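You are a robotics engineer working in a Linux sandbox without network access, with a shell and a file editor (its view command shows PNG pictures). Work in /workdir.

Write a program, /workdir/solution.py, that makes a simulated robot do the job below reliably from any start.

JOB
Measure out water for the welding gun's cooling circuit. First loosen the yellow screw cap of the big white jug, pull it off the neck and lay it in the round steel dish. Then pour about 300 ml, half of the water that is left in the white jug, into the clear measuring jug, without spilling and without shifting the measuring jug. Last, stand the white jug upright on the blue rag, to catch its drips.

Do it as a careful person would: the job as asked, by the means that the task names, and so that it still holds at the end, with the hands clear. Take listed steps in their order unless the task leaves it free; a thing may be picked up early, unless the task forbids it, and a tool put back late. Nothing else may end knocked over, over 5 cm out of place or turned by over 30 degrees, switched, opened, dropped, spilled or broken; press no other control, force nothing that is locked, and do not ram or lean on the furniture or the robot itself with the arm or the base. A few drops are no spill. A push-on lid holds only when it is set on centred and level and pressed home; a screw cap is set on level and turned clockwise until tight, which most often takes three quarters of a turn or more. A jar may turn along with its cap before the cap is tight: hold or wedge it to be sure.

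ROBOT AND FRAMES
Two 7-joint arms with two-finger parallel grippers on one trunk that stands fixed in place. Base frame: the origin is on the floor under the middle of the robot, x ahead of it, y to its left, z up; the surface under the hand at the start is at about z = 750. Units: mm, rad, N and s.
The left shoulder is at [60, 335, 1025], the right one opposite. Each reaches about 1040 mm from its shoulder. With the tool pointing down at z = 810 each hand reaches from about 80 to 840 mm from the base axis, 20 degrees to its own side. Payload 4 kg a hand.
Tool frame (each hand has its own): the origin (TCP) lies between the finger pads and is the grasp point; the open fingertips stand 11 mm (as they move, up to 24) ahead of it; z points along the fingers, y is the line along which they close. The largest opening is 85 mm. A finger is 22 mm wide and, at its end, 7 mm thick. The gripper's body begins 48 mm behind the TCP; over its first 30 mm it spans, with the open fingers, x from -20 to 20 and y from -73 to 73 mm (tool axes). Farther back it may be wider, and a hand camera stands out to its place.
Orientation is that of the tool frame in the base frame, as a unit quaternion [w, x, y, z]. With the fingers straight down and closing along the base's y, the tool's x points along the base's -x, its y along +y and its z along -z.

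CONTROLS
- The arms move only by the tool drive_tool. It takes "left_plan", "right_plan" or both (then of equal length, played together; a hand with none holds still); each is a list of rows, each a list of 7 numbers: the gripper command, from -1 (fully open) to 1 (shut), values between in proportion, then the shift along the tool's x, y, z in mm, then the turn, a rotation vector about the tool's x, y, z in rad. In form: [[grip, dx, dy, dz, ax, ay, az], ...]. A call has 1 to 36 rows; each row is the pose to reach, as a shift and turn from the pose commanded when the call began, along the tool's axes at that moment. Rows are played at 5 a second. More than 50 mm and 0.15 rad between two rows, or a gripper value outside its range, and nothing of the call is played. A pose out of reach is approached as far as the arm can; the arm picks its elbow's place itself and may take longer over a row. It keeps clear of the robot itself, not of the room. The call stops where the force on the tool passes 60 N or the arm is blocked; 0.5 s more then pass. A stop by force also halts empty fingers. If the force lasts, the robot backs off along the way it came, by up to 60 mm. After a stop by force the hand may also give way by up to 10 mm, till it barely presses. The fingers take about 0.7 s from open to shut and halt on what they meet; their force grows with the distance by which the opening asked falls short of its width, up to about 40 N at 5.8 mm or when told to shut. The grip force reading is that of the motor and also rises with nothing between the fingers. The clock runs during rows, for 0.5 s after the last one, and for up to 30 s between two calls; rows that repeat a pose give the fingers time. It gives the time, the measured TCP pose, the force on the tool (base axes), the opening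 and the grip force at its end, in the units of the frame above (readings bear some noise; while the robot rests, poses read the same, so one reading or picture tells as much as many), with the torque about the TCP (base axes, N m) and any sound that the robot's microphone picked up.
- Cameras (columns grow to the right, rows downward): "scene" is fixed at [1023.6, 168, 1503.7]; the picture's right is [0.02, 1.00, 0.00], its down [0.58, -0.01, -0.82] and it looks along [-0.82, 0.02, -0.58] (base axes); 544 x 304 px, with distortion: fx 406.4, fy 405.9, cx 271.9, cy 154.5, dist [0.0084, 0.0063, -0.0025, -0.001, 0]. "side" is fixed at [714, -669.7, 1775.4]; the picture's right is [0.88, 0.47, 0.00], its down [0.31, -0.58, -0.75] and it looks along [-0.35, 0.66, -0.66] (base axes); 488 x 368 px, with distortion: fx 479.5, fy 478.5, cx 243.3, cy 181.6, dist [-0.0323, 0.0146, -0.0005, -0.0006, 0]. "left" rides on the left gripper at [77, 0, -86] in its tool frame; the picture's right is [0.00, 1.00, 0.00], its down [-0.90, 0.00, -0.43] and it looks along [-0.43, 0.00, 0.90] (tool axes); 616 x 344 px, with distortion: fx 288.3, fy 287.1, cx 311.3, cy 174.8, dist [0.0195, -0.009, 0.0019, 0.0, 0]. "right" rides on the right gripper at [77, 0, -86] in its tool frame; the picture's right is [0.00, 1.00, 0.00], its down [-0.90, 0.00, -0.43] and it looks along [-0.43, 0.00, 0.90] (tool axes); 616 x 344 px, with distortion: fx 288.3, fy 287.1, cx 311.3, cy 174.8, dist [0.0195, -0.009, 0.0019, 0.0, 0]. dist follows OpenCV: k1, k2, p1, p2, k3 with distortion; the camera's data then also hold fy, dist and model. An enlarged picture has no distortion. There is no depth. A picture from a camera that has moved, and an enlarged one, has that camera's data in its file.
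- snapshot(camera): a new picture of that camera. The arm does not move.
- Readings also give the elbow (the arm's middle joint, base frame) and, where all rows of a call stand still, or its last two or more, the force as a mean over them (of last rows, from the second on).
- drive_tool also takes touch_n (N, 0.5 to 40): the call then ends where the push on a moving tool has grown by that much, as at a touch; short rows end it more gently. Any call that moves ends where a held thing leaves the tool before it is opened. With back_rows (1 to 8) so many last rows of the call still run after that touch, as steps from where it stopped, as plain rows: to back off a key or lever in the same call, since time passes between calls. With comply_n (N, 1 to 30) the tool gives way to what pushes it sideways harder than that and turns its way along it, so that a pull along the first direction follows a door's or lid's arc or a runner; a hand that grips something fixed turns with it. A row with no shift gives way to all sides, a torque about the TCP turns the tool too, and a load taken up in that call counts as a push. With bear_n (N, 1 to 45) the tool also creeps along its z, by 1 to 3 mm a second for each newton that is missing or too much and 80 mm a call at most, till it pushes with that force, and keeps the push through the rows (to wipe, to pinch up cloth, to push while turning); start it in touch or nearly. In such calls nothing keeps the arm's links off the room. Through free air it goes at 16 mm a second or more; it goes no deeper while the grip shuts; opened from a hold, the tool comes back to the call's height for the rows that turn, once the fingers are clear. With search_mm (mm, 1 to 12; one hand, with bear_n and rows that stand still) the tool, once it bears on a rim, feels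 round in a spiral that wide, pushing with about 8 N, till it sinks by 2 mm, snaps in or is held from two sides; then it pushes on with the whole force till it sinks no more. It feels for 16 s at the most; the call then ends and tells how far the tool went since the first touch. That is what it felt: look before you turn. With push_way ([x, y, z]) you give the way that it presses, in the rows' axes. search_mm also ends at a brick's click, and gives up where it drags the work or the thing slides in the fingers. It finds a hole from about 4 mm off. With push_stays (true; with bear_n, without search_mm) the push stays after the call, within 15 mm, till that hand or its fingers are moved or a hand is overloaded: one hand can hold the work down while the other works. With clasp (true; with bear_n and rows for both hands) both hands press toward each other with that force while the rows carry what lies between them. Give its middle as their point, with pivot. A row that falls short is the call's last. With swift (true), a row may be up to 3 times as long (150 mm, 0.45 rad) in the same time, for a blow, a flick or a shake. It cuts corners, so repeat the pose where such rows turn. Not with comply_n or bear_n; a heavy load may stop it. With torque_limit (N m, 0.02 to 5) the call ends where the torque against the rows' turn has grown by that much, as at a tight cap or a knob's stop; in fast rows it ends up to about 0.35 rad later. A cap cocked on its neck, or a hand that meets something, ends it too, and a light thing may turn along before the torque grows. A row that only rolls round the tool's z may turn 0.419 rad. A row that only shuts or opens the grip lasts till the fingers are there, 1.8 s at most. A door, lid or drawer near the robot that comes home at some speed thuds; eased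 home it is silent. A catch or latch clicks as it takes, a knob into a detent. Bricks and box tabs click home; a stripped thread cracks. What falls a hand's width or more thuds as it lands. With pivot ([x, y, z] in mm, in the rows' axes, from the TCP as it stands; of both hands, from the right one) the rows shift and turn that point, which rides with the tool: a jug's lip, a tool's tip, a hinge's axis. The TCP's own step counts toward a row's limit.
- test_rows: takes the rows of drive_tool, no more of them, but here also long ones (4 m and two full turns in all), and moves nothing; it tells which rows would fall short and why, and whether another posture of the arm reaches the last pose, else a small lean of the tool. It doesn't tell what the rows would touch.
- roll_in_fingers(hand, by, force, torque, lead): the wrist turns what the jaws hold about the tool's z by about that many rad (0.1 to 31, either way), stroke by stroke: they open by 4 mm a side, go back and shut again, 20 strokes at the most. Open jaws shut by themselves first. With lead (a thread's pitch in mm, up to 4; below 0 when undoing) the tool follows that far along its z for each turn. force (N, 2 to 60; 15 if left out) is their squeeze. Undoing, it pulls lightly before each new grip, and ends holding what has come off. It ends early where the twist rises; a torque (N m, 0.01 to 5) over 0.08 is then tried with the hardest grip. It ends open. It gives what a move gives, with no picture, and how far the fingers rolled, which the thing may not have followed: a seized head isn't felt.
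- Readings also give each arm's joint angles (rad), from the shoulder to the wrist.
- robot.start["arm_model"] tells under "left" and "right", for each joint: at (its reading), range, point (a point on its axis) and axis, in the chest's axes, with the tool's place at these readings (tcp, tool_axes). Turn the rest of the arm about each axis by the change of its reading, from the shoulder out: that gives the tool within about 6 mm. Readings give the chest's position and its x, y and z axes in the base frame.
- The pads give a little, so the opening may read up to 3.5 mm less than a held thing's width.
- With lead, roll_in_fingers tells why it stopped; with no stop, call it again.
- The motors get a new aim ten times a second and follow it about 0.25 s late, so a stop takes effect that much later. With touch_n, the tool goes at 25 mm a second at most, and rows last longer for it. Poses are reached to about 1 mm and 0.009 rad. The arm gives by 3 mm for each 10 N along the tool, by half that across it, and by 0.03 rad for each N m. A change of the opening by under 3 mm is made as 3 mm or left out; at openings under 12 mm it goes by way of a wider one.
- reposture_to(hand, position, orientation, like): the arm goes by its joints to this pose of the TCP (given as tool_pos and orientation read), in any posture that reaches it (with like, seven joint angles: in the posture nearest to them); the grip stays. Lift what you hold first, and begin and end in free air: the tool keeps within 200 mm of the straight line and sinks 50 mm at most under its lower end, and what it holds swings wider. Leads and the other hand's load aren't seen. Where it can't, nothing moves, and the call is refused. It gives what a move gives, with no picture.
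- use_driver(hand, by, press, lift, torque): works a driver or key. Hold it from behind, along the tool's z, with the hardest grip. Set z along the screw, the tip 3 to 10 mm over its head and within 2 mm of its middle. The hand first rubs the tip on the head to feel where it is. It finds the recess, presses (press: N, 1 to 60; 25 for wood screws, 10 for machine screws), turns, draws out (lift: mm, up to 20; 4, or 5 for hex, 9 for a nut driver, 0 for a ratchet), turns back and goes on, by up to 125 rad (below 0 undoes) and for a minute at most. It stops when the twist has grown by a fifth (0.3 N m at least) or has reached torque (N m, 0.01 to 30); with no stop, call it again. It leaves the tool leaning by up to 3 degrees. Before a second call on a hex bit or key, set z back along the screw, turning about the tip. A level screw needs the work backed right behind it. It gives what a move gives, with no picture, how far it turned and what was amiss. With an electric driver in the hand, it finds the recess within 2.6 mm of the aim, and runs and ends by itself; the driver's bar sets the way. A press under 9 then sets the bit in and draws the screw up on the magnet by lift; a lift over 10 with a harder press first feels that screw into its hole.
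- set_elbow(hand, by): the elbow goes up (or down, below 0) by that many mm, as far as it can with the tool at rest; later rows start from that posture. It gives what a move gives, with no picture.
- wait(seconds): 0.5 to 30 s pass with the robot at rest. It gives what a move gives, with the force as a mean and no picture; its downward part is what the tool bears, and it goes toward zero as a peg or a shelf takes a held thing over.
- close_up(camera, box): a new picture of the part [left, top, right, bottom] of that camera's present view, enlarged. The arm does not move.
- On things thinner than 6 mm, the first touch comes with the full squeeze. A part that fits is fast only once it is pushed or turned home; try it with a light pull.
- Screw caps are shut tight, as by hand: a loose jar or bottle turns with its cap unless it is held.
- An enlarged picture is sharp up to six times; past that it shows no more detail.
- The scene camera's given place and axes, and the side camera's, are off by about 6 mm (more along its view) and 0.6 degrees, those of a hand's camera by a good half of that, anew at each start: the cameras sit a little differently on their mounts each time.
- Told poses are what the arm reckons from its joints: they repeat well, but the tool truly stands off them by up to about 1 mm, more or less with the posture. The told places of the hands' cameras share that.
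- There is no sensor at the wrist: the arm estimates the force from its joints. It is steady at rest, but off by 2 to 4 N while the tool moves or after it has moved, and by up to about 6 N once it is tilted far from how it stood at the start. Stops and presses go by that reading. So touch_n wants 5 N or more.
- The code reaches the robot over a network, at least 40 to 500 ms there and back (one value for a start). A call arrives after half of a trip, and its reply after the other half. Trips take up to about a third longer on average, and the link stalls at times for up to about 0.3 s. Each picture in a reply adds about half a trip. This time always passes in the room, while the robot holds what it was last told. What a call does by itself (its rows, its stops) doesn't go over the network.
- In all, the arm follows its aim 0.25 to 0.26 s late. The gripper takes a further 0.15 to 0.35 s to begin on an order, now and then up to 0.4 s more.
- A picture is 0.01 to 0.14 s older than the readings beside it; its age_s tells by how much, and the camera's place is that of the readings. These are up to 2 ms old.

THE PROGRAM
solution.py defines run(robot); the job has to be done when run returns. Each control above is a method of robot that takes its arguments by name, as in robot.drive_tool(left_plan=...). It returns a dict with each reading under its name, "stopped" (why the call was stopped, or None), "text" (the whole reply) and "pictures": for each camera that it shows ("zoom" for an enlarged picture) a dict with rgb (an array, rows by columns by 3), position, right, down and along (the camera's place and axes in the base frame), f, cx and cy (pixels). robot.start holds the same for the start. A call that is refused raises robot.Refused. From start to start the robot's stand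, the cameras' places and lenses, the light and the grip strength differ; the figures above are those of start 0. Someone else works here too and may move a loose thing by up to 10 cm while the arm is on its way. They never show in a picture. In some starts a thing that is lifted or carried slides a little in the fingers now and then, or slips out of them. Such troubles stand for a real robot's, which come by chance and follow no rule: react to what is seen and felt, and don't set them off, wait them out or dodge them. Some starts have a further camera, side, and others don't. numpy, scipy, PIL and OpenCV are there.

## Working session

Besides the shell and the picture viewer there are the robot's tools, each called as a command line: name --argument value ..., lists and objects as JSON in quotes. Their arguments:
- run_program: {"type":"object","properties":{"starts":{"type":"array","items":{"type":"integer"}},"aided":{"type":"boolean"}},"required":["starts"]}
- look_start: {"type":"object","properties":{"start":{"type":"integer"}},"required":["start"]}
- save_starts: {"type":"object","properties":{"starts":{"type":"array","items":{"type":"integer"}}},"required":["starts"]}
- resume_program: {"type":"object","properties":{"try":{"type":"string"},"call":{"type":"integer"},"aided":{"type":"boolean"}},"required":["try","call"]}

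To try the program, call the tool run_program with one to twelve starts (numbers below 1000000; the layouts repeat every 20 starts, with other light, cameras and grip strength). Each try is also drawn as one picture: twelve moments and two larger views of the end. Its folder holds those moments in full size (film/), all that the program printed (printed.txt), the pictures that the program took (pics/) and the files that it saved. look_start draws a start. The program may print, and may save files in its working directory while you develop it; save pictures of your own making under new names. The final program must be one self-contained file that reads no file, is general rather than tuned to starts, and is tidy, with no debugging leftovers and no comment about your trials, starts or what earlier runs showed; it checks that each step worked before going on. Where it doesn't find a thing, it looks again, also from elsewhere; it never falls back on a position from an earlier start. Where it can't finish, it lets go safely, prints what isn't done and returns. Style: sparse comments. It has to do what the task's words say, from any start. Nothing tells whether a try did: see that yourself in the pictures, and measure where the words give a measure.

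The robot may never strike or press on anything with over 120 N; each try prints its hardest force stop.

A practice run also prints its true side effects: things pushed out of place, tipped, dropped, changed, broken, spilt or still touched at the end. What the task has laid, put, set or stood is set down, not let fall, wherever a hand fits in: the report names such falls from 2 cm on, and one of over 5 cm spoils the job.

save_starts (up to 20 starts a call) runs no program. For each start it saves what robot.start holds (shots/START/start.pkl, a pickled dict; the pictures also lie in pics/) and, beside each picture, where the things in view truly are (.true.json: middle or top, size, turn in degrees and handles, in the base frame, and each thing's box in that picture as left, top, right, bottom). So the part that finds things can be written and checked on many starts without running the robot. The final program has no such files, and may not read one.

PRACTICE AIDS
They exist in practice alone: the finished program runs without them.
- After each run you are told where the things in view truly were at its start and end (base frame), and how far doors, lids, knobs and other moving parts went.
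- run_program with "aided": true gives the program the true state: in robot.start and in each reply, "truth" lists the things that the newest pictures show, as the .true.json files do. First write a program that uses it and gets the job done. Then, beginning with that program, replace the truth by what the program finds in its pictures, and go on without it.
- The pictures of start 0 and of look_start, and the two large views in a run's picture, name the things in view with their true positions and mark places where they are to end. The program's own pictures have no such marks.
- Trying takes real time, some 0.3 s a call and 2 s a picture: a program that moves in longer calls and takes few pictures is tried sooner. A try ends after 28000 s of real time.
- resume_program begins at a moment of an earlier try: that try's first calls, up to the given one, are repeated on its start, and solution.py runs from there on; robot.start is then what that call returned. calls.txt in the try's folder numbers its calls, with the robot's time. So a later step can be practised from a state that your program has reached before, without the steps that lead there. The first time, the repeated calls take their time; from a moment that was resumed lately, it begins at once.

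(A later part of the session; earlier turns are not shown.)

```bash
cd /workdir; cat > summ.py <<'E'
import pickle, json, glob, sys
for i in range(20):
    s=pickle.load(open(f'shots/{i}/start.pkl','rb'))
    th={}
    for f in glob.glob(f'shots/{i}/pics/*.true.json'):
        for t in json.load(open(f))['things']: th[t['name']]=t
    print('==',i,list(s['pictures']), s['left_tool_pos'], s['right_tool_pos'], s['chest position'], s['pictures']['scene']['position'], s['pictures']['scene']['rgb'].shape, s['pictures']['left']['rgb'].shape, s['pictures']['left']['f'])
    for n,t in sorted(th.items()):
        print('   ',n,{k:v for k,v in t.items() if k not in('name','box','own_corners')})
E
python3 summ.py
```

```text
== 0 ['scene', 'right', 'left', 'side'] [360.9, 406.2, 1202.9] [374.6, -33.8, 1129.2] [-0.1, -0.1, 1024.7] [1023.6  168.  1503.7] (304, 544, 3) (344, 616, 3) 288.3
    deionised water jug {'centre': [450.0, 150.0, 884.0], 'size': [170.0, 118.0, 268.0], 'yaw': -90.0, 'tilt': 0, 'foot_top_z': [750.0, 1018.0], 'handles': [[450.0, 80.0, 921.0]]}
    lid {'centre': [450.0, 150.0, 1010.0], 'size': [48.0, 48.0, 22.0], 'yaw': -90.0, 'tilt': 0, 'foot_top_z': [999.0, 1021.0]}
    marker pen {'centre': [568.0, -90.0, 759.0], 'size': [135.0, 20.0, 18.0], 'yaw': -95.0, 'tilt': 0, 'foot_top_z': [750.0, 768.0]}
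    measuring jug {'centre': [445.0, 430.0, 822.0], 'size': [173.0, 120.0, 145.0], 'yaw': 0.0, 'tilt': 0, 'foot_top_z': [750.0, 895.0], 'handles': [[525.0, 430.0, 830.0]]}
    shop rag {'centre': [413.0, -92.0, 753.0], 'corners': [[503.0, -183.0, 755.0], [503.0, 2.0, 753.0], [316.0, 2.0, 753.0], [317.0, -183.0, 753.0]], 'top_z': 755.0, 'lies_open': 1.0}
== 1 ['scene', 'right', 'left', 'side'] [311.2, 211.3, 1214.5] [374.7, -32.1, 1129.0] [-0.1, 0.1, 1024.9] [ 588.9 -404.5 1599.3] (304, 544, 3) (344, 616, 3) 288.3
    deionised water jug {'centre': [450.0, 100.0, 884.0], 'size': [170.0, 118.0, 268.0], 'yaw': -90.0, 'tilt': 0, 'foot_top_z': [750.0, 1018.0], 'handles': [[450.0, 30.0, 921.0]]}
    lid {'centre': [450.0, 100.0, 1010.0], 'size': [48.0, 48.0, 22.0], 'yaw': -90.0, 'tilt': 0, 'foot_top_z': [999.0, 1021.0]}
    marker pen {'centre': [568.0, -140.0, 759.0], 'size': [135.0, 20.0, 18.0], 'yaw': -95.0, 'tilt': 0, 'foot_top_z': [750.0, 768.0]}
    measuring jug {'centre': [445.0, 380.0, 822.0], 'size': [173.0, 120.0, 145.0], 'yaw': 0.0, 'tilt': 0, 'foot_top_z': [750.0, 895.0], 'handles': [[525.0, 380.0, 830.0]]}
    reinforcing bracket {'centre': [610.0, 42.0, 775.0], 'size': [50.0, 44.0, 44.0], 'yaw': -83.0, 'tilt': 0, 'foot_top_z': [753.0, 797.0]}
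    shop rag {'centre': [413.0, -142.0, 753.0], 'corners': [[503.0, -233.0, 755.0], [503.0, -48.0, 753.0], [316.0, -48.0, 753.0], [317.0, -233.0, 753.0]], 'top_z': 755.0, 'lies_open': 1.0}
    worn electrode cap {'centre': [630.0, -35.0, 761.0], 'size': [16.0, 16.0, 22.0], 'yaw': -90.0, 'tilt': 0, 'foot_top_z': [750.0, 772.0]}
== 2 ['scene', 'right', 'left', 'side'] [361.3, 284.3, 1203.6] [375.3, -29.3, 1129.2] [-0.0, 0.2, 1024.7] [ 893.1  -54.4 1560.6] (304, 544, 3) (344, 616, 3) 288.3
    deionised water jug {'centre': [400.0, 100.0, 884.0], 'size': [170.0, 118.0, 268.0], 'yaw': -90.0, 'tilt': 0, 'foot_top_z': [750.0, 1018.0], 'handles': [[400.0, 30.0, 921.0]]}
    lid {'centre': [400.0, 100.0, 1010.0], 'size': [48.0, 48.0, 22.0], 'yaw': -90.0, 'tilt': 0, 'foot_top_z': [999.0, 1021.0]}
    marker pen {'centre': [518.0, -140.0, 759.0], 'size': [135.0, 20.0, 18.0], 'yaw': -95.0, 'tilt': 0, 'foot_top_z': [750.0, 768.0]}
    measuring jug {'centre': [395.0, 380.0, 822.0], 'size': [173.0, 120.0, 145.0], 'yaw': 0.0, 'tilt': 0, 'foot_top_z': [750.0, 895.0], 'handles': [[475.0, 380.0, 830.0]]}
    reinforcing bracket {'centre': [556.0, 114.0, 775.0], 'size': [50.0, 44.0, 44.0], 'yaw': -88.0, 'tilt': 0, 'foot_top_z': [753.0, 797.0]}
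    shop rag {'centre': [363.0, -142.0, 753.0], 'corners': [[453.0, -233.0, 755.0], [453.0, -48.0, 753.0], [266.0, -48.0, 753.0], [267.0, -233.0, 753.0]], 'top_z': 755.0, 'lies_open': 1.0}
    worn electrode cap {'centre': [600.0, -80.0, 761.0], 'size': [16.0, 16.0, 22.0], 'yaw': -90.0, 'tilt': 0, 'foot_top_z': [750.0, 772.0]}
== 3 ['scene', 'right', 'left', 'side'] [422.8, 414.0, 1129.8] [376.5, -5.9, 1128.9] [0.0, -0.1, 1024.6] [ 948.   -18.1 1566.1] (304, 544, 3) (344, 616, 3) 288.3
    deionised water jug {'centre': [450.0, 150.0, 884.0], 'size': [170.0, 118.0, 268.0], 'yaw': -90.0, 'tilt': 0, 'foot_top_z': [750.0, 1018.0], 'handles': [[450.0, 80.0, 921.0]]}
    lid {'centre': [450.0, 150.0, 1010.0], 'size': [48.0, 48.0, 22.0], 'yaw': -90.0, 'tilt': 0, 'foot_top_z': [999.0, 1021.0]}
    marker pen {'centre': [568.0, -90.0, 759.0], 'size': [135.0, 20.0, 18.0], 'yaw': -95.0, 'tilt': 0, 'foot_top_z': [750.0, 768.0]}
    measuring jug {'centre': [445.0, 430.0, 822.0], 'size': [173.0, 120.0, 145.0], 'yaw': 0.0, 'tilt': 0, 'foot_top_z': [750.0, 895.0], 'handles': [[525.0, 430.0, 830.0]]}
    parts dish {'centre': [420.0, 630.0, 771.0], 'size': [150.0, 146.0, 42.0], 'yaw': -90.0, 'tilt': 0, 'foot_top_z': [750.0, 792.0]}
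    reinforcing bracket {'centre': [610.0, 92.0, 775.0], 'size': [50.0, 44.0, 44.0], 'yaw': -83.0, 'tilt': 0, 'foot_top_z': [753.0, 797.0]}
    shop rag {'centre': [413.0, -92.0, 753.0], 'corners': [[503.0, -183.0, 755.0], [503.0, 2.0, 753.0], [316.0, 2.0, 753.0], [317.0, -183.0, 753.0]], 'top_z': 755.0, 'lies_open': 1.0}
    wire brush {'centre': [575.0, 520.0, 770.0], 'size': [266.0, 30.0, 40.0], 'yaw': -86.0, 'tilt': 0, 'foot_top_z': [750.0, 790.0], 'handles': [[570.0, 596.0, 783.0]]}
    worn electrode cap {'centre': [630.0, 15.0, 761.0], 'size': [16.0, 16.0, 22.0], 'yaw': -90.0, 'tilt': 0, 'foot_top_z': [750.0, 772.0]}
== 4 ['scene', 'right', 'left', 'side'] [377.5, 262.3, 1186.2] [455.9, -57.9, 1158.4] [0.0, 0.0, 1024.7] [ 849.7  -59.6 1639.7] (304, 544, 3) (344, 616, 3) 288.3
    deionised water jug {'centre': [450.0, 100.0, 884.0], 'size': [170.0, 118.0, 268.0], 'yaw': -90.0, 'tilt': 0, 'foot_top_z': [750.0, 1018.0], 'handles': [[450.0, 30.0, 921.0]]}
    lid {'centre': [450.0, 100.0, 1010.0], 'size': [48.0, 48.0, 22.0], 'yaw': -90.0, 'tilt': 0, 'foot_top_z': [999.0, 1021.0]}
    marker pen {'centre': [568.0, -140.0, 759.0], 'size': [135.0, 20.0, 18.0], 'yaw': -95.0, 'tilt': 0, 'foot_top_z': [750.0, 768.0]}
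    measuring jug {'centre': [445.0, 380.0, 822.0], 'size': [173.0, 120.0, 145.0], 'yaw': 0.0, 'tilt': 0, 'foot_top_z': [750.0, 895.0], 'handles': [[525.0, 380.0, 830.0]]}
    reinforcing bracket {'centre': [610.0, 42.0, 775.0], 'size': [50.0, 44.0, 44.0], 'yaw': -83.0, 'tilt': 0, 'foot_top_z': [753.0, 797.0]}
    shop rag {'centre': [413.0, -142.0, 753.0], 'corners': [[503.0, -233.0, 755.0], [503.0, -48.0, 753.0], [316.0, -48.0, 753.0], [317.0, -233.0, 753.0]], 'top_z': 755.0, 'lies_open': 1.0}
    worn electrode cap {'centre': [650.0, -80.0, 761.0], 'size': [16.0, 16.0, 22.0], 'yaw': -90.0, 'tilt': 0, 'foot_top_z': [750.0, 772.0]}
== 5 ['scene', 'right', 'left', 'side'] [336.9, 313.3, 1211.8] [376.1, -20.0, 1128.9] [-0.1, 0.0, 1025.0] [ 681.7 -416.  1508.5] (304, 544, 3) (344, 616, 3) 288.3
    deionised water jug {'centre': [400.0, 100.0, 884.0], 'size': [170.0, 118.0, 268.0], 'yaw': -90.0, 'tilt': 0, 'foot_top_z': [750.0, 1018.0], 'handles': [[400.0, 30.0, 921.0]]}
    lid {'centre': [400.0, 100.0, 1010.0], 'size': [48.0, 48.0, 22.0], 'yaw': -90.0, 'tilt': 0, 'foot_top_z': [999.0, 1021.0]}
    marker pen {'centre': [518.0, -140.0, 759.0], 'size': [135.0, 20.0, 18.0], 'yaw': -95.0, 'tilt': 0, 'foot_top_z': [750.0, 768.0]}
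    measuring jug {'centre': [395.0, 380.0, 822.0], 'size': [173.0, 120.0, 145.0], 'yaw': 0.0, 'tilt': 0, 'foot_top_z': [750.0, 895.0], 'handles': [[475.0, 380.0, 830.0]]}
    reinforcing bracket {'centre': [556.0, 114.0, 775.0], 'size': [50.0, 44.0, 44.0], 'yaw': -88.0, 'tilt': 0, 'foot_top_z': [753.0, 797.0]}
    shop rag {'centre': [363.0, -142.0, 753.0], 'corners': [[453.0, -233.0, 755.0], [453.0, -48.0, 753.0], [266.0, -48.0, 753.0], [267.0, -233.0, 753.0]], 'top_z': 755.0, 'lies_open': 1.0}
    worn electrode cap {'centre': [600.0, -80.0, 761.0], 'size': [16.0, 16.0, 22.0], 'yaw': -90.0, 'tilt': 0, 'foot_top_z': [750.0, 772.0]}
== 6 ['scene', 'right', 'left', 'side'] [355.8, 292.9, 1193.2] [373.7, -43.0, 1129.1] [0.1, 0.1, 1024.8] [ 777.   726.1 1442.9] (304, 544, 3) (344, 616, 3) 288.3
    deionised water jug {'centre': [450.0, 150.0, 884.0], 'size': [170.0, 118.0, 268.0], 'yaw': -90.0, 'tilt': 0, 'foot_top_z': [750.0, 1018.0], 'handles': [[450.0, 80.0, 921.0]]}
    lid {'centre': [450.0, 150.0, 1010.0], 'size': [48.0, 48.0, 22.0], 'yaw': -90.0, 'tilt': 0, 'foot_top_z': [999.0, 1021.0]}
    marker pen {'centre': [568.0, -90.0, 759.0], 'size': [135.0, 20.0, 18.0], 'yaw': -95.0, 'tilt': 0, 'foot_top_z': [750.0, 768.0]}
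    measuring jug {'centre': [445.0, 430.0, 822.0], 'size': [173.0, 120.0, 145.0], 'yaw': 0.0, 'tilt': 0, 'foot_top_z': [750.0, 895.0], 'handles': [[525.0, 430.0, 830.0]]}
    shop rag {'centre': [413.0, -92.0, 753.0], 'corners': [[503.0, -183.0, 755.0], [503.0, 2.0, 753.0], [316.0, 2.0, 753.0], [317.0, -183.0, 753.0]], 'top_z': 755.0, 'lies_open': 1.0}
== 7 ['scene', 'right', 'left', 'side'] [294.3, 234.6, 1238.8] [375.6, -20.9, 1129.1] [-0.1, -0.1, 1024.8] [ 506.1 -548.3 1466.7] (304, 544, 3) (344, 616, 3) 288.3
    deionised water jug {'centre': [450.0, 100.0, 884.0], 'size': [170.0, 118.0, 268.0], 'yaw': -90.0, 'tilt': 0, 'foot_top_z': [750.0, 1018.0], 'handles': [[450.0, 30.0, 921.0]]}
    lid {'centre': [450.0, 100.0, 1010.0], 'size': [48.0, 48.0, 22.0], 'yaw': -90.0, 'tilt': 0, 'foot_top_z': [999.0, 1021.0]}
    marker pen {'centre': [568.0, -140.0, 759.0], 'size': [135.0, 20.0, 18.0], 'yaw': -95.0, 'tilt': 0, 'foot_top_z': [750.0, 768.0]}
    measuring jug {'centre': [445.0, 380.0, 822.0], 'size': [173.0, 120.0, 145.0], 'yaw': 0.0, 'tilt': 0, 'foot_top_z': [750.0, 895.0], 'handles': [[525.0, 380.0, 830.0]]}
    reinforcing bracket {'centre': [610.0, 42.0, 775.0], 'size': [50.0, 44.0, 44.0], 'yaw': -83.0, 'tilt': 0, 'foot_top_z': [753.0, 797.0]}
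    shop rag {'centre': [413.0, -142.0, 753.0], 'corners': [[503.0, -233.0, 755.0], [503.0, -48.0, 753.0], [316.0, -48.0, 753.0], [317.0, -233.0, 753.0]], 'top_z': 755.0, 'lies_open': 1.0}
    worn electrode cap {'centre': [630.0, -35.0, 761.0], 'size': [16.0, 16.0, 22.0], 'yaw': -90.0, 'tilt': 0, 'foot_top_z': [750.0, 772.0]}
== 8 ['scene', 'right', 'left', 'side'] [291.0, 237.8, 1242.5] [373.4, -46.6, 1128.8] [0.0, 0.1, 1024.9] [ 824.4  560.7 1466.8] (304, 544, 3) (344, 616, 3) 288.3
    deionised water jug {'centre': [400.0, 100.0, 884.0], 'size': [170.0, 118.0, 268.0], 'yaw': -90.0, 'tilt': 0, 'foot_top_z': [750.0, 1018.0], 'handles': [[400.0, 30.0, 921.0]]}
    lid {'centre': [400.0, 100.0, 1010.0], 'size': [48.0, 48.0, 22.0], 'yaw': -90.0, 'tilt': 0, 'foot_top_z': [999.0, 1021.0]}
    marker pen {'centre': [518.0, -140.0, 759.0], 'size': [135.0, 20.0, 18.0], 'yaw': -95.0, 'tilt': 0, 'foot_top_z': [750.0, 768.0]}
    measuring jug {'centre': [395.0, 380.0, 822.0], 'size': [173.0, 120.0, 145.0], 'yaw': 0.0, 'tilt': 0, 'foot_top_z': [750.0, 895.0], 'handles': [[475.0, 380.0, 830.0]]}
    reinforcing bracket {'centre': [556.0, 114.0, 775.0], 'size': [50.0, 44.0, 44.0], 'yaw': -88.0, 'tilt': 0, 'foot_top_z': [753.0, 797.0]}
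    shop rag {'centre': [363.0, -142.0, 753.0], 'corners': [[453.0, -233.0, 755.0], [453.0, -48.0, 753.0], [266.0, -48.0, 753.0], [267.0, -233.0, 753.0]], 'top_z': 755.0, 'lies_open': 1.0}
    worn electrode cap {'centre': [600.0, -80.0, 761.0], 'size': [16.0, 16.0, 22.0], 'yaw': -90.0, 'tilt': 0, 'foot_top_z': [750.0, 772.0]}
== 9 ['scene', 'right', 'left', 'side'] [409.9, 356.9, 1157.6] [459.5, 9.1, 1156.7] [0.1, 0.1, 1024.9] [ 876.7   68.3 1651.5] (304, 544, 3) (344, 616, 3) 288.3
    deionised water jug {'centre': [450.0, 150.0, 884.0], 'size': [170.0, 118.0, 268.0], 'yaw': -90.0, 'tilt': 0, 'foot_top_z': [750.0, 1018.0], 'handles': [[450.0, 80.0, 921.0]]}
    lid {'centre': [450.0, 150.0, 1010.0], 'size': [48.0, 48.0, 22.0], 'yaw': -90.0, 'tilt': 0, 'foot_top_z': [999.0, 1021.0]}
    marker pen {'centre': [568.0, -90.0, 759.0], 'size': [135.0, 20.0, 18.0], 'yaw': -95.0, 'tilt': 0, 'foot_top_z': [750.0, 768.0]}
    measuring jug {'centre': [445.0, 430.0, 822.0], 'size': [173.0, 120.0, 145.0], 'yaw': 0.0, 'tilt': 0, 'foot_top_z': [750.0, 895.0], 'handles': [[525.0, 430.0, 830.0]]}
    reinforcing bracket {'centre': [606.0, 164.0, 775.0], 'size': [50.0, 44.0, 44.0], 'yaw': -88.0, 'tilt': 0, 'foot_top_z': [753.0, 797.0]}
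    shop rag {'centre': [413.0, -92.0, 753.0], 'corners': [[503.0, -183.0, 755.0], [503.0, 2.0, 753.0], [316.0, 2.0, 753.0], [317.0, -183.0, 753.0]], 'top_z': 755.0, 'lies_open': 1.0}
    wire brush {'centre': [575.0, 520.0, 770.0], 'size': [266.0, 30.0, 40.0], 'yaw': -86.0, 'tilt': 0, 'foot_top_z': [750.0, 790.0], 'handles': [[570.0, 596.0, 783.0]]}
    worn electrode cap {'centre': [650.0, -30.0, 761.0], 'size': [16.0, 16.0, 22.0], 'yaw': -90.0, 'tilt': 0, 'foot_top_z': [750.0, 772.0]}
== 10 ['scene', 'right', 'left', 'side'] [376.6, 263.4, 1180.9] [457.3, -45.6, 1156.4] [0.1, 0.1, 1024.6] [ 802.9 -297.6 1557.4] (304, 544, 3) (344, 616, 3) 288.3
    deionised water jug {'centre': [450.0, 100.0, 884.0], 'size': [170.0, 118.0, 268.0], 'yaw': -90.0, 'tilt': 0, 'foot_top_z': [750.0, 1018.0], 'handles': [[450.0, 30.0, 921.0]]}
    lid {'centre': [450.0, 100.0, 1010.0], 'size': [48.0, 48.0, 22.0], 'yaw': -90.0, 'tilt': 0, 'foot_top_z': [999.0, 1021.0]}
    marker pen {'centre': [568.0, -140.0, 759.0], 'size': [135.0, 20.0, 18.0], 'yaw': -95.0, 'tilt': 0, 'foot_top_z': [750.0, 768.0]}
    measuring jug {'centre': [445.0, 380.0, 822.0], 'size': [173.0, 120.0, 145.0], 'yaw': 0.0, 'tilt': 0, 'foot_top_z': [750.0, 895.0], 'handles': [[525.0, 380.0, 830.0]]}
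    reinforcing bracket {'centre': [610.0, 42.0, 775.0], 'size': [50.0, 44.0, 44.0], 'yaw': -83.0, 'tilt': 0, 'foot_top_z': [753.0, 797.0]}
    shop rag {'centre': [413.0, -142.0, 753.0], 'corners': [[503.0, -233.0, 755.0], [503.0, -48.0, 753.0], [316.0, -48.0, 753.0], [317.0, -233.0, 753.0]], 'top_z': 755.0, 'lies_open': 1.0}
    worn electrode cap {'centre': [650.0, -80.0, 761.0], 'size': [16.0, 16.0, 22.0], 'yaw': -90.0, 'tilt': 0, 'foot_top_z': [750.0, 772.0]}
== 11 ['scene', 'right', 'left', 'side'] [353.4, 292.7, 1174.5] [457.7, -50.5, 1154.2] [0.0, 0.1, 1024.6] [ 998.2 -582.1 1651.2] (304, 544, 3) (344, 616, 3) 288.3
    deionised water jug {'centre': [400.0, 100.0, 884.0], 'size': [170.0, 118.0, 268.0], 'yaw': -90.0, 'tilt': 0, 'foot_top_z': [750.0, 1018.0], 'handles': [[400.0, 30.0, 921.0]]}
    lid {'centre': [400.0, 100.0, 1010.0], 'size': [48.0, 48.0, 22.0], 'yaw': -90.0, 'tilt': 0, 'foot_top_z': [999.0, 1021.0]}
    marker pen {'centre': [518.0, -140.0, 759.0], 'size': [135.0, 20.0, 18.0], 'yaw': -95.0, 'tilt': 0, 'foot_top_z': [750.0, 768.0]}
    measuring jug {'centre': [395.0, 380.0, 822.0], 'size': [173.0, 120.0, 145.0], 'yaw': 0.0, 'tilt': 0, 'foot_top_z': [750.0, 895.0], 'handles': [[475.0, 380.0, 830.0]]}
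    reinforcing bracket {'centre': [556.0, 114.0, 775.0], 'size': [50.0, 44.0, 44.0], 'yaw': -88.0, 'tilt': 0, 'foot_top_z': [753.0, 797.0]}
    shop rag {'centre': [363.0, -142.0, 753.0], 'corners': [[453.0, -233.0, 755.0], [453.0, -48.0, 753.0], [266.0, -48.0, 753.0], [267.0, -233.0, 753.0]], 'top_z': 755.0, 'lies_open': 1.0}
    worn electrode cap {'centre': [600.0, -80.0, 761.0], 'size': [16.0, 16.0, 22.0], 'yaw': -90.0, 'tilt': 0, 'foot_top_z': [750.0, 772.0]}
== 12 ['scene', 'right', 'left', 'side'] [369.6, 273.4, 1160.1] [451.4, -86.6, 1128.7] [0.1, 0.1, 1024.7] [ 982.8  371.1 1471.8] (304, 544, 3) (344, 616, 3) 288.3
    deionised water jug {'centre': [450.0, 100.0, 884.0], 'size': [170.0, 118.0, 268.0], 'yaw': -90.0, 'tilt': 0, 'foot_top_z': [750.0, 1018.0], 'handles': [[450.0, 30.0, 921.0]]}
    lid {'centre': [450.0, 100.0, 1010.0], 'size': [48.0, 48.0, 22.0], 'yaw': -90.0, 'tilt': 0, 'foot_top_z': [999.0, 1021.0]}
    marker pen {'centre': [568.0, -140.0, 759.0], 'size': [135.0, 20.0, 18.0], 'yaw': -95.0, 'tilt': 0, 'foot_top_z': [750.0, 768.0]}
    measuring jug {'centre': [445.0, 380.0, 822.0], 'size': [173.0, 120.0, 145.0], 'yaw': 0.0, 'tilt': 0, 'foot_top_z': [750.0, 895.0], 'handles': [[525.0, 380.0, 830.0]]}
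    reinforcing bracket {'centre': [606.0, 114.0, 775.0], 'size': [50.0, 44.0, 44.0], 'yaw': -88.0, 'tilt': 0, 'foot_top_z': [753.0, 797.0]}
    shop rag {'centre': [413.0, -142.0, 753.0], 'corners': [[503.0, -233.0, 755.0], [503.0, -48.0, 753.0], [316.0, -48.0, 753.0], [317.0, -233.0, 753.0]], 'top_z': 755.0, 'lies_open': 1.0}
    worn electrode cap {'centre': [650.0, -80.0, 761.0], 'size': [16.0, 16.0, 22.0], 'yaw': -90.0, 'tilt': 0, 'foot_top_z': [750.0, 772.0]}
== 13 ['scene', 'right', 'left', 'side'] [420.9, 343.0, 1129.4] [375.3, -23.4, 1129.4] [-0.0, 0.0, 1024.8] [ 816.5 -286.4 1515.7] (304, 544, 3) (344, 616, 3) 288.3
    blue bracket tray {'centre': [560.0, 150.0, 759.0], 'size': [300.0, 104.0, 18.0], 'yaw': -90.0, 'tilt': 0, 'foot_top_z': [750.0, 768.0]}
    deionised water jug {'centre': [400.0, 100.0, 884.0], 'size': [170.0, 118.0, 268.0], 'yaw': -90.0, 'tilt': 0, 'foot_top_z': [750.0, 1018.0], 'handles': [[400.0, 30.0, 921.0]]}
    lid {'centre': [400.0, 100.0, 1010.0], 'size': [48.0, 48.0, 22.0], 'yaw': -90.0, 'tilt': 0, 'foot_top_z': [999.0, 1021.0]}
    marker pen {'centre': [518.0, -140.0, 759.0], 'size': [135.0, 20.0, 18.0], 'yaw': -95.0, 'tilt': 0, 'foot_top_z': [750.0, 768.0]}
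    measuring jug {'centre': [395.0, 380.0, 822.0], 'size': [173.0, 120.0, 145.0], 'yaw': 0.0, 'tilt': 0, 'foot_top_z': [750.0, 895.0], 'handles': [[475.0, 380.0, 830.0]]}
    parts dish {'centre': [370.0, 580.0, 771.0], 'size': [150.0, 146.0, 42.0], 'yaw': -90.0, 'tilt': 0, 'foot_top_z': [750.0, 792.0]}
    reinforcing bracket {'centre': [556.0, 114.0, 775.0], 'size': [50.0, 44.0, 44.0], 'yaw': -88.0, 'tilt': 0, 'foot_top_z': [753.0, 797.0]}
    shop rag {'centre': [363.0, -142.0, 753.0], 'corners': [[453.0, -233.0, 755.0], [453.0, -48.0, 753.0], [266.0, -48.0, 753.0], [267.0, -233.0, 753.0]], 'top_z': 755.0, 'lies_open': 1.0}
    wire brush {'centre': [525.0, 470.0, 770.0], 'size': [266.0, 30.0, 40.0], 'yaw': -86.0, 'tilt': 0, 'foot_top_z': [750.0, 790.0], 'handles': [[520.0, 546.0, 783.0]]}
    worn electrode cap {'centre': [600.0, -80.0, 761.0], 'size': [16.0, 16.0, 22.0], 'yaw': -90.0, 'tilt': 0, 'foot_top_z': [750.0, 772.0]}
== 14 ['scene', 'right', 'left', 'side'] [314.0, 206.8, 1206.2] [448.1, -104.0, 1129.1] [-0.0, -0.1, 1024.8] [ 815.8  -48.  1668.3] (304, 544, 3) (344, 616, 3) 288.3
    deionised water jug {'centre': [450.0, 100.0, 884.0], 'size': [170.0, 118.0, 268.0], 'yaw': -90.0, 'tilt': 0, 'foot_top_z': [750.0, 1018.0], 'handles': [[450.0, 30.0, 921.0]]}
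    lid {'centre': [450.0, 100.0, 1010.0], 'size': [48.0, 48.0, 22.0], 'yaw': -90.0, 'tilt': 0, 'foot_top_z': [999.0, 1021.0]}
    marker pen {'centre': [568.0, -140.0, 759.0], 'size': [135.0, 20.0, 18.0], 'yaw': -95.0, 'tilt': 0, 'foot_top_z': [750.0, 768.0]}
    measuring jug {'centre': [445.0, 380.0, 822.0], 'size': [173.0, 120.0, 145.0], 'yaw': 0.0, 'tilt': 0, 'foot_top_z': [750.0, 895.0], 'handles': [[525.0, 380.0, 830.0]]}
    reinforcing bracket {'centre': [610.0, 42.0, 775.0], 'size': [50.0, 44.0, 44.0], 'yaw': -83.0, 'tilt': 0, 'foot_top_z': [753.0, 797.0]}
    shop rag {'centre': [413.0, -142.0, 753.0], 'corners': [[503.0, -233.0, 755.0], [503.0, -48.0, 753.0], [316.0, -48.0, 753.0], [317.0, -233.0, 753.0]], 'top_z': 755.0, 'lies_open': 1.0}
    worn electrode cap {'centre': [650.0, -80.0, 761.0], 'size': [16.0, 16.0, 22.0], 'yaw': -90.0, 'tilt': 0, 'foot_top_z': [750.0, 772.0]}
== 15 ['scene', 'right', 'left', 'side'] [376.4, 264.3, 1176.3] [375.5, -13.7, 1129.1] [0.0, 0.0, 1024.7] [1003.2 -591.5 1635.3] (304, 544, 3) (344, 616, 3) 288.3
    blue bracket tray {'centre': [560.0, 150.0, 759.0], 'size': [300.0, 104.0, 18.0], 'yaw': -90.0, 'tilt': 0, 'foot_top_z': [750.0, 768.0]}
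    deionised water jug {'centre': [400.0, 100.0, 884.0], 'size': [170.0, 118.0, 268.0], 'yaw': -90.0, 'tilt': 0, 'foot_top_z': [750.0, 1018.0], 'handles': [[400.0, 30.0, 921.0]]}
    lid {'centre': [400.0, 100.0, 1010.0], 'size': [48.0, 48.0, 22.0], 'yaw': -90.0, 'tilt': 0, 'foot_top_z': [999.0, 1021.0]}
    marker pen {'centre': [518.0, -140.0, 759.0], 'size': [135.0, 20.0, 18.0], 'yaw': -95.0, 'tilt': 0, 'foot_top_z': [750.0, 768.0]}
    measuring jug {'centre': [395.0, 380.0, 822.0], 'size': [173.0, 120.0, 145.0], 'yaw': 0.0, 'tilt': 0, 'foot_top_z': [750.0, 895.0], 'handles': [[475.0, 380.0, 830.0]]}
    reinforcing bracket {'centre': [556.0, 114.0, 775.0], 'size': [50.0, 44.0, 44.0], 'yaw': -88.0, 'tilt': 0, 'foot_top_z': [753.0, 797.0]}
    shop rag {'centre': [363.0, -142.0, 753.0], 'corners': [[453.0, -233.0, 755.0], [453.0, -48.0, 753.0], [266.0, -48.0, 753.0], [267.0, -233.0, 753.0]], 'top_z': 755.0, 'lies_open': 1.0}
    worn electrode cap {'centre': [600.0, -80.0, 761.0], 'size': [16.0, 16.0, 22.0], 'yaw': -90.0, 'tilt': 0, 'foot_top_z': [750.0, 772.0]}
== 16 ['scene', 'right', 'left', 'side'] [290.7, 239.0, 1233.4] [445.8, -108.6, 1128.6] [0.0, -0.0, 1024.8] [ 978.9 -126.  1481.9] (304, 544, 3) (344, 616, 3) 288.3
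    deionised water jug {'centre': [450.0, 100.0, 884.0], 'size': [170.0, 118.0, 268.0], 'yaw': -90.0, 'tilt': 0, 'foot_top_z': [750.0, 1018.0], 'handles': [[450.0, 30.0, 921.0]]}
    lid {'centre': [450.0, 100.0, 1010.0], 'size': [48.0, 48.0, 22.0], 'yaw': -90.0, 'tilt': 0, 'foot_top_z': [999.0, 1021.0]}
    marker pen {'centre': [568.0, -140.0, 759.0], 'size': [135.0, 20.0, 18.0], 'yaw': -95.0, 'tilt': 0, 'foot_top_z': [750.0, 768.0]}
    measuring jug {'centre': [445.0, 380.0, 822.0], 'size': [173.0, 120.0, 145.0], 'yaw': 0.0, 'tilt': 0, 'foot_top_z': [750.0, 895.0], 'handles': [[525.0, 380.0, 830.0]]}
    reinforcing bracket {'centre': [610.0, 42.0, 775.0], 'size': [50.0, 44.0, 44.0], 'yaw': -83.0, 'tilt': 0, 'foot_top_z': [753.0, 797.0]}
    shop rag {'centre': [413.0, -142.0, 753.0], 'corners': [[503.0, -233.0, 755.0], [503.0, -48.0, 753.0], [316.0, -48.0, 753.0], [317.0, -233.0, 753.0]], 'top_z': 755.0, 'lies_open': 1.0}
    worn electrode cap {'centre': [650.0, -80.0, 761.0], 'size': [16.0, 16.0, 22.0], 'yaw': -90.0, 'tilt': 0, 'foot_top_z': [750.0, 772.0]}
== 17 ['scene', 'right', 'left', 'side'] [289.8, 239.9, 1249.4] [372.5, -51.7, 1211.1] [-0.0, -0.0, 1024.9] [ 885.9  475.7 1467.6] (304, 544, 3) (344, 616, 3) 288.3
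    deionised water jug {'centre': [400.0, 100.0, 884.0], 'size': [170.0, 118.0, 268.0], 'yaw': -90.0, 'tilt': 0, 'foot_top_z': [750.0, 1018.0], 'handles': [[400.0, 30.0, 921.0]]}
    lid {'centre': [400.0, 100.0, 1010.0], 'size': [48.0, 48.0, 22.0], 'yaw': -90.0, 'tilt': 0, 'foot_top_z': [999.0, 1021.0]}
    measuring jug {'centre': [395.0, 380.0, 822.0], 'size': [173.0, 120.0, 145.0], 'yaw': 0.0, 'tilt': 0, 'foot_top_z': [750.0, 895.0], 'handles': [[475.0, 380.0, 830.0]]}
    shop rag {'centre': [363.0, -142.0, 753.0], 'corners': [[453.0, -233.0, 755.0], [453.0, -48.0, 753.0], [266.0, -48.0, 753.0], [267.0, -233.0, 753.0]], 'top_z': 755.0, 'lies_open': 1.0}
== 18 ['scene', 'right', 'left', 'side'] [321.7, 195.6, 1230.0] [365.4, -86.6, 1205.7] [0.0, -0.1, 1024.6] [ 965.5  354.1 1503.1] (304, 544, 3) (344, 616, 3) 288.3
    deionised water jug {'centre': [450.0, 100.0, 884.0], 'size': [170.0, 118.0, 268.0], 'yaw': -90.0, 'tilt': 0, 'foot_top_z': [750.0, 1018.0], 'handles': [[450.0, 30.0, 921.0]]}
    lid {'centre': [450.0, 100.0, 1010.0], 'size': [48.0, 48.0, 22.0], 'yaw': -90.0, 'tilt': 0, 'foot_top_z': [999.0, 1021.0]}
    measuring jug {'centre': [445.0, 380.0, 822.0], 'size': [173.0, 120.0, 145.0], 'yaw': 0.0, 'tilt': 0, 'foot_top_z': [750.0, 895.0], 'handles': [[525.0, 380.0, 830.0]]}
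    shop rag {'centre': [413.0, -142.0, 753.0], 'corners': [[503.0, -233.0, 755.0], [503.0, -48.0, 753.0], [316.0, -48.0, 753.0], [317.0, -233.0, 753.0]], 'top_z': 755.0, 'lies_open': 1.0}
== 19 ['scene', 'right', 'left', 'side'] [312.7, 209.6, 1209.0] [456.4, -56.6, 1152.5] [-0.0, 0.0, 1025.1] [ 957.6 -562.2 1712.6] (304, 544, 3) (344, 616, 3) 288.3
    deionised water jug {'centre': [400.0, 100.0, 884.0], 'size': [170.0, 118.0, 268.0], 'yaw': -90.0, 'tilt': 0, 'foot_top_z': [750.0, 1018.0], 'handles': [[400.0, 30.0, 921.0]]}
    lid {'centre': [400.0, 100.0, 1010.0], 'size': [48.0, 48.0, 22.0], 'yaw': -90.0, 'tilt': 0, 'foot_top_z': [999.0, 1021.0]}
    marker pen {'centre': [518.0, -140.0, 759.0], 'size': [135.0, 20.0, 18.0], 'yaw': -95.0, 'tilt': 0, 'foot_top_z': [750.0, 768.0]}
    measuring jug {'centre': [395.0, 380.0, 822.0], 'size': [173.0, 120.0, 145.0], 'yaw': 0.0, 'tilt': 0, 'foot_top_z': [750.0, 895.0], 'handles': [[475.0, 380.0, 830.0]]}
    reinforcing bracket {'centre': [556.0, 114.0, 775.0], 'size': [50.0, 44.0, 44.0], 'yaw': -88.0, 'tilt': 0, 'foot_top_z': [753.0, 797.0]}
    shop rag {'centre': [363.0, -142.0, 753.0], 'corners': [[453.0, -233.0, 755.0], [453.0, -48.0, 753.0], [266.0, -48.0, 753.0], [267.0, -233.0, 753.0]], 'top_z': 755.0, 'lies_open': 1.0}
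    worn electrode cap {'centre': [600.0, -80.0, 761.0], 'size': [16.0, 16.0, 22.0], 'yaw': -90.0, 'tilt': 0, 'foot_top_z': [750.0, 772.0]}
```

```bash
cd /workdir; mkdir -p v; cat > mont.py <<'E'
import pickle, numpy as np, cv2
for cam in ['scene','left','right','side']:
  for part in range(2):
    ims=[]
    for i in range(part*10,part*10+10):
        s=pickle.load(open(f'shots/{i}/start.pkl','rb'))
        if cam in s['pictures']: im=s['pictures'][cam]['rgb'][:,:,::-1].copy()
        else: im=np.zeros((344,616,3),np.uint8)
        im=cv2.resize(im,(616,344))
        cv2.putText(im,str(i),(5,25),0,0.8,(0,255,0),2)
        ims.append(im)
    ims+= [np.zeros_like(ims[0])]*2
    cv2.imwrite(f'v/m_{cam}{part}.png',np.vstack([np.hstack(ims[r*3:r*3+3]) for r in range(4)]))
E
python3 mont.py
```

```text
(no output)
```

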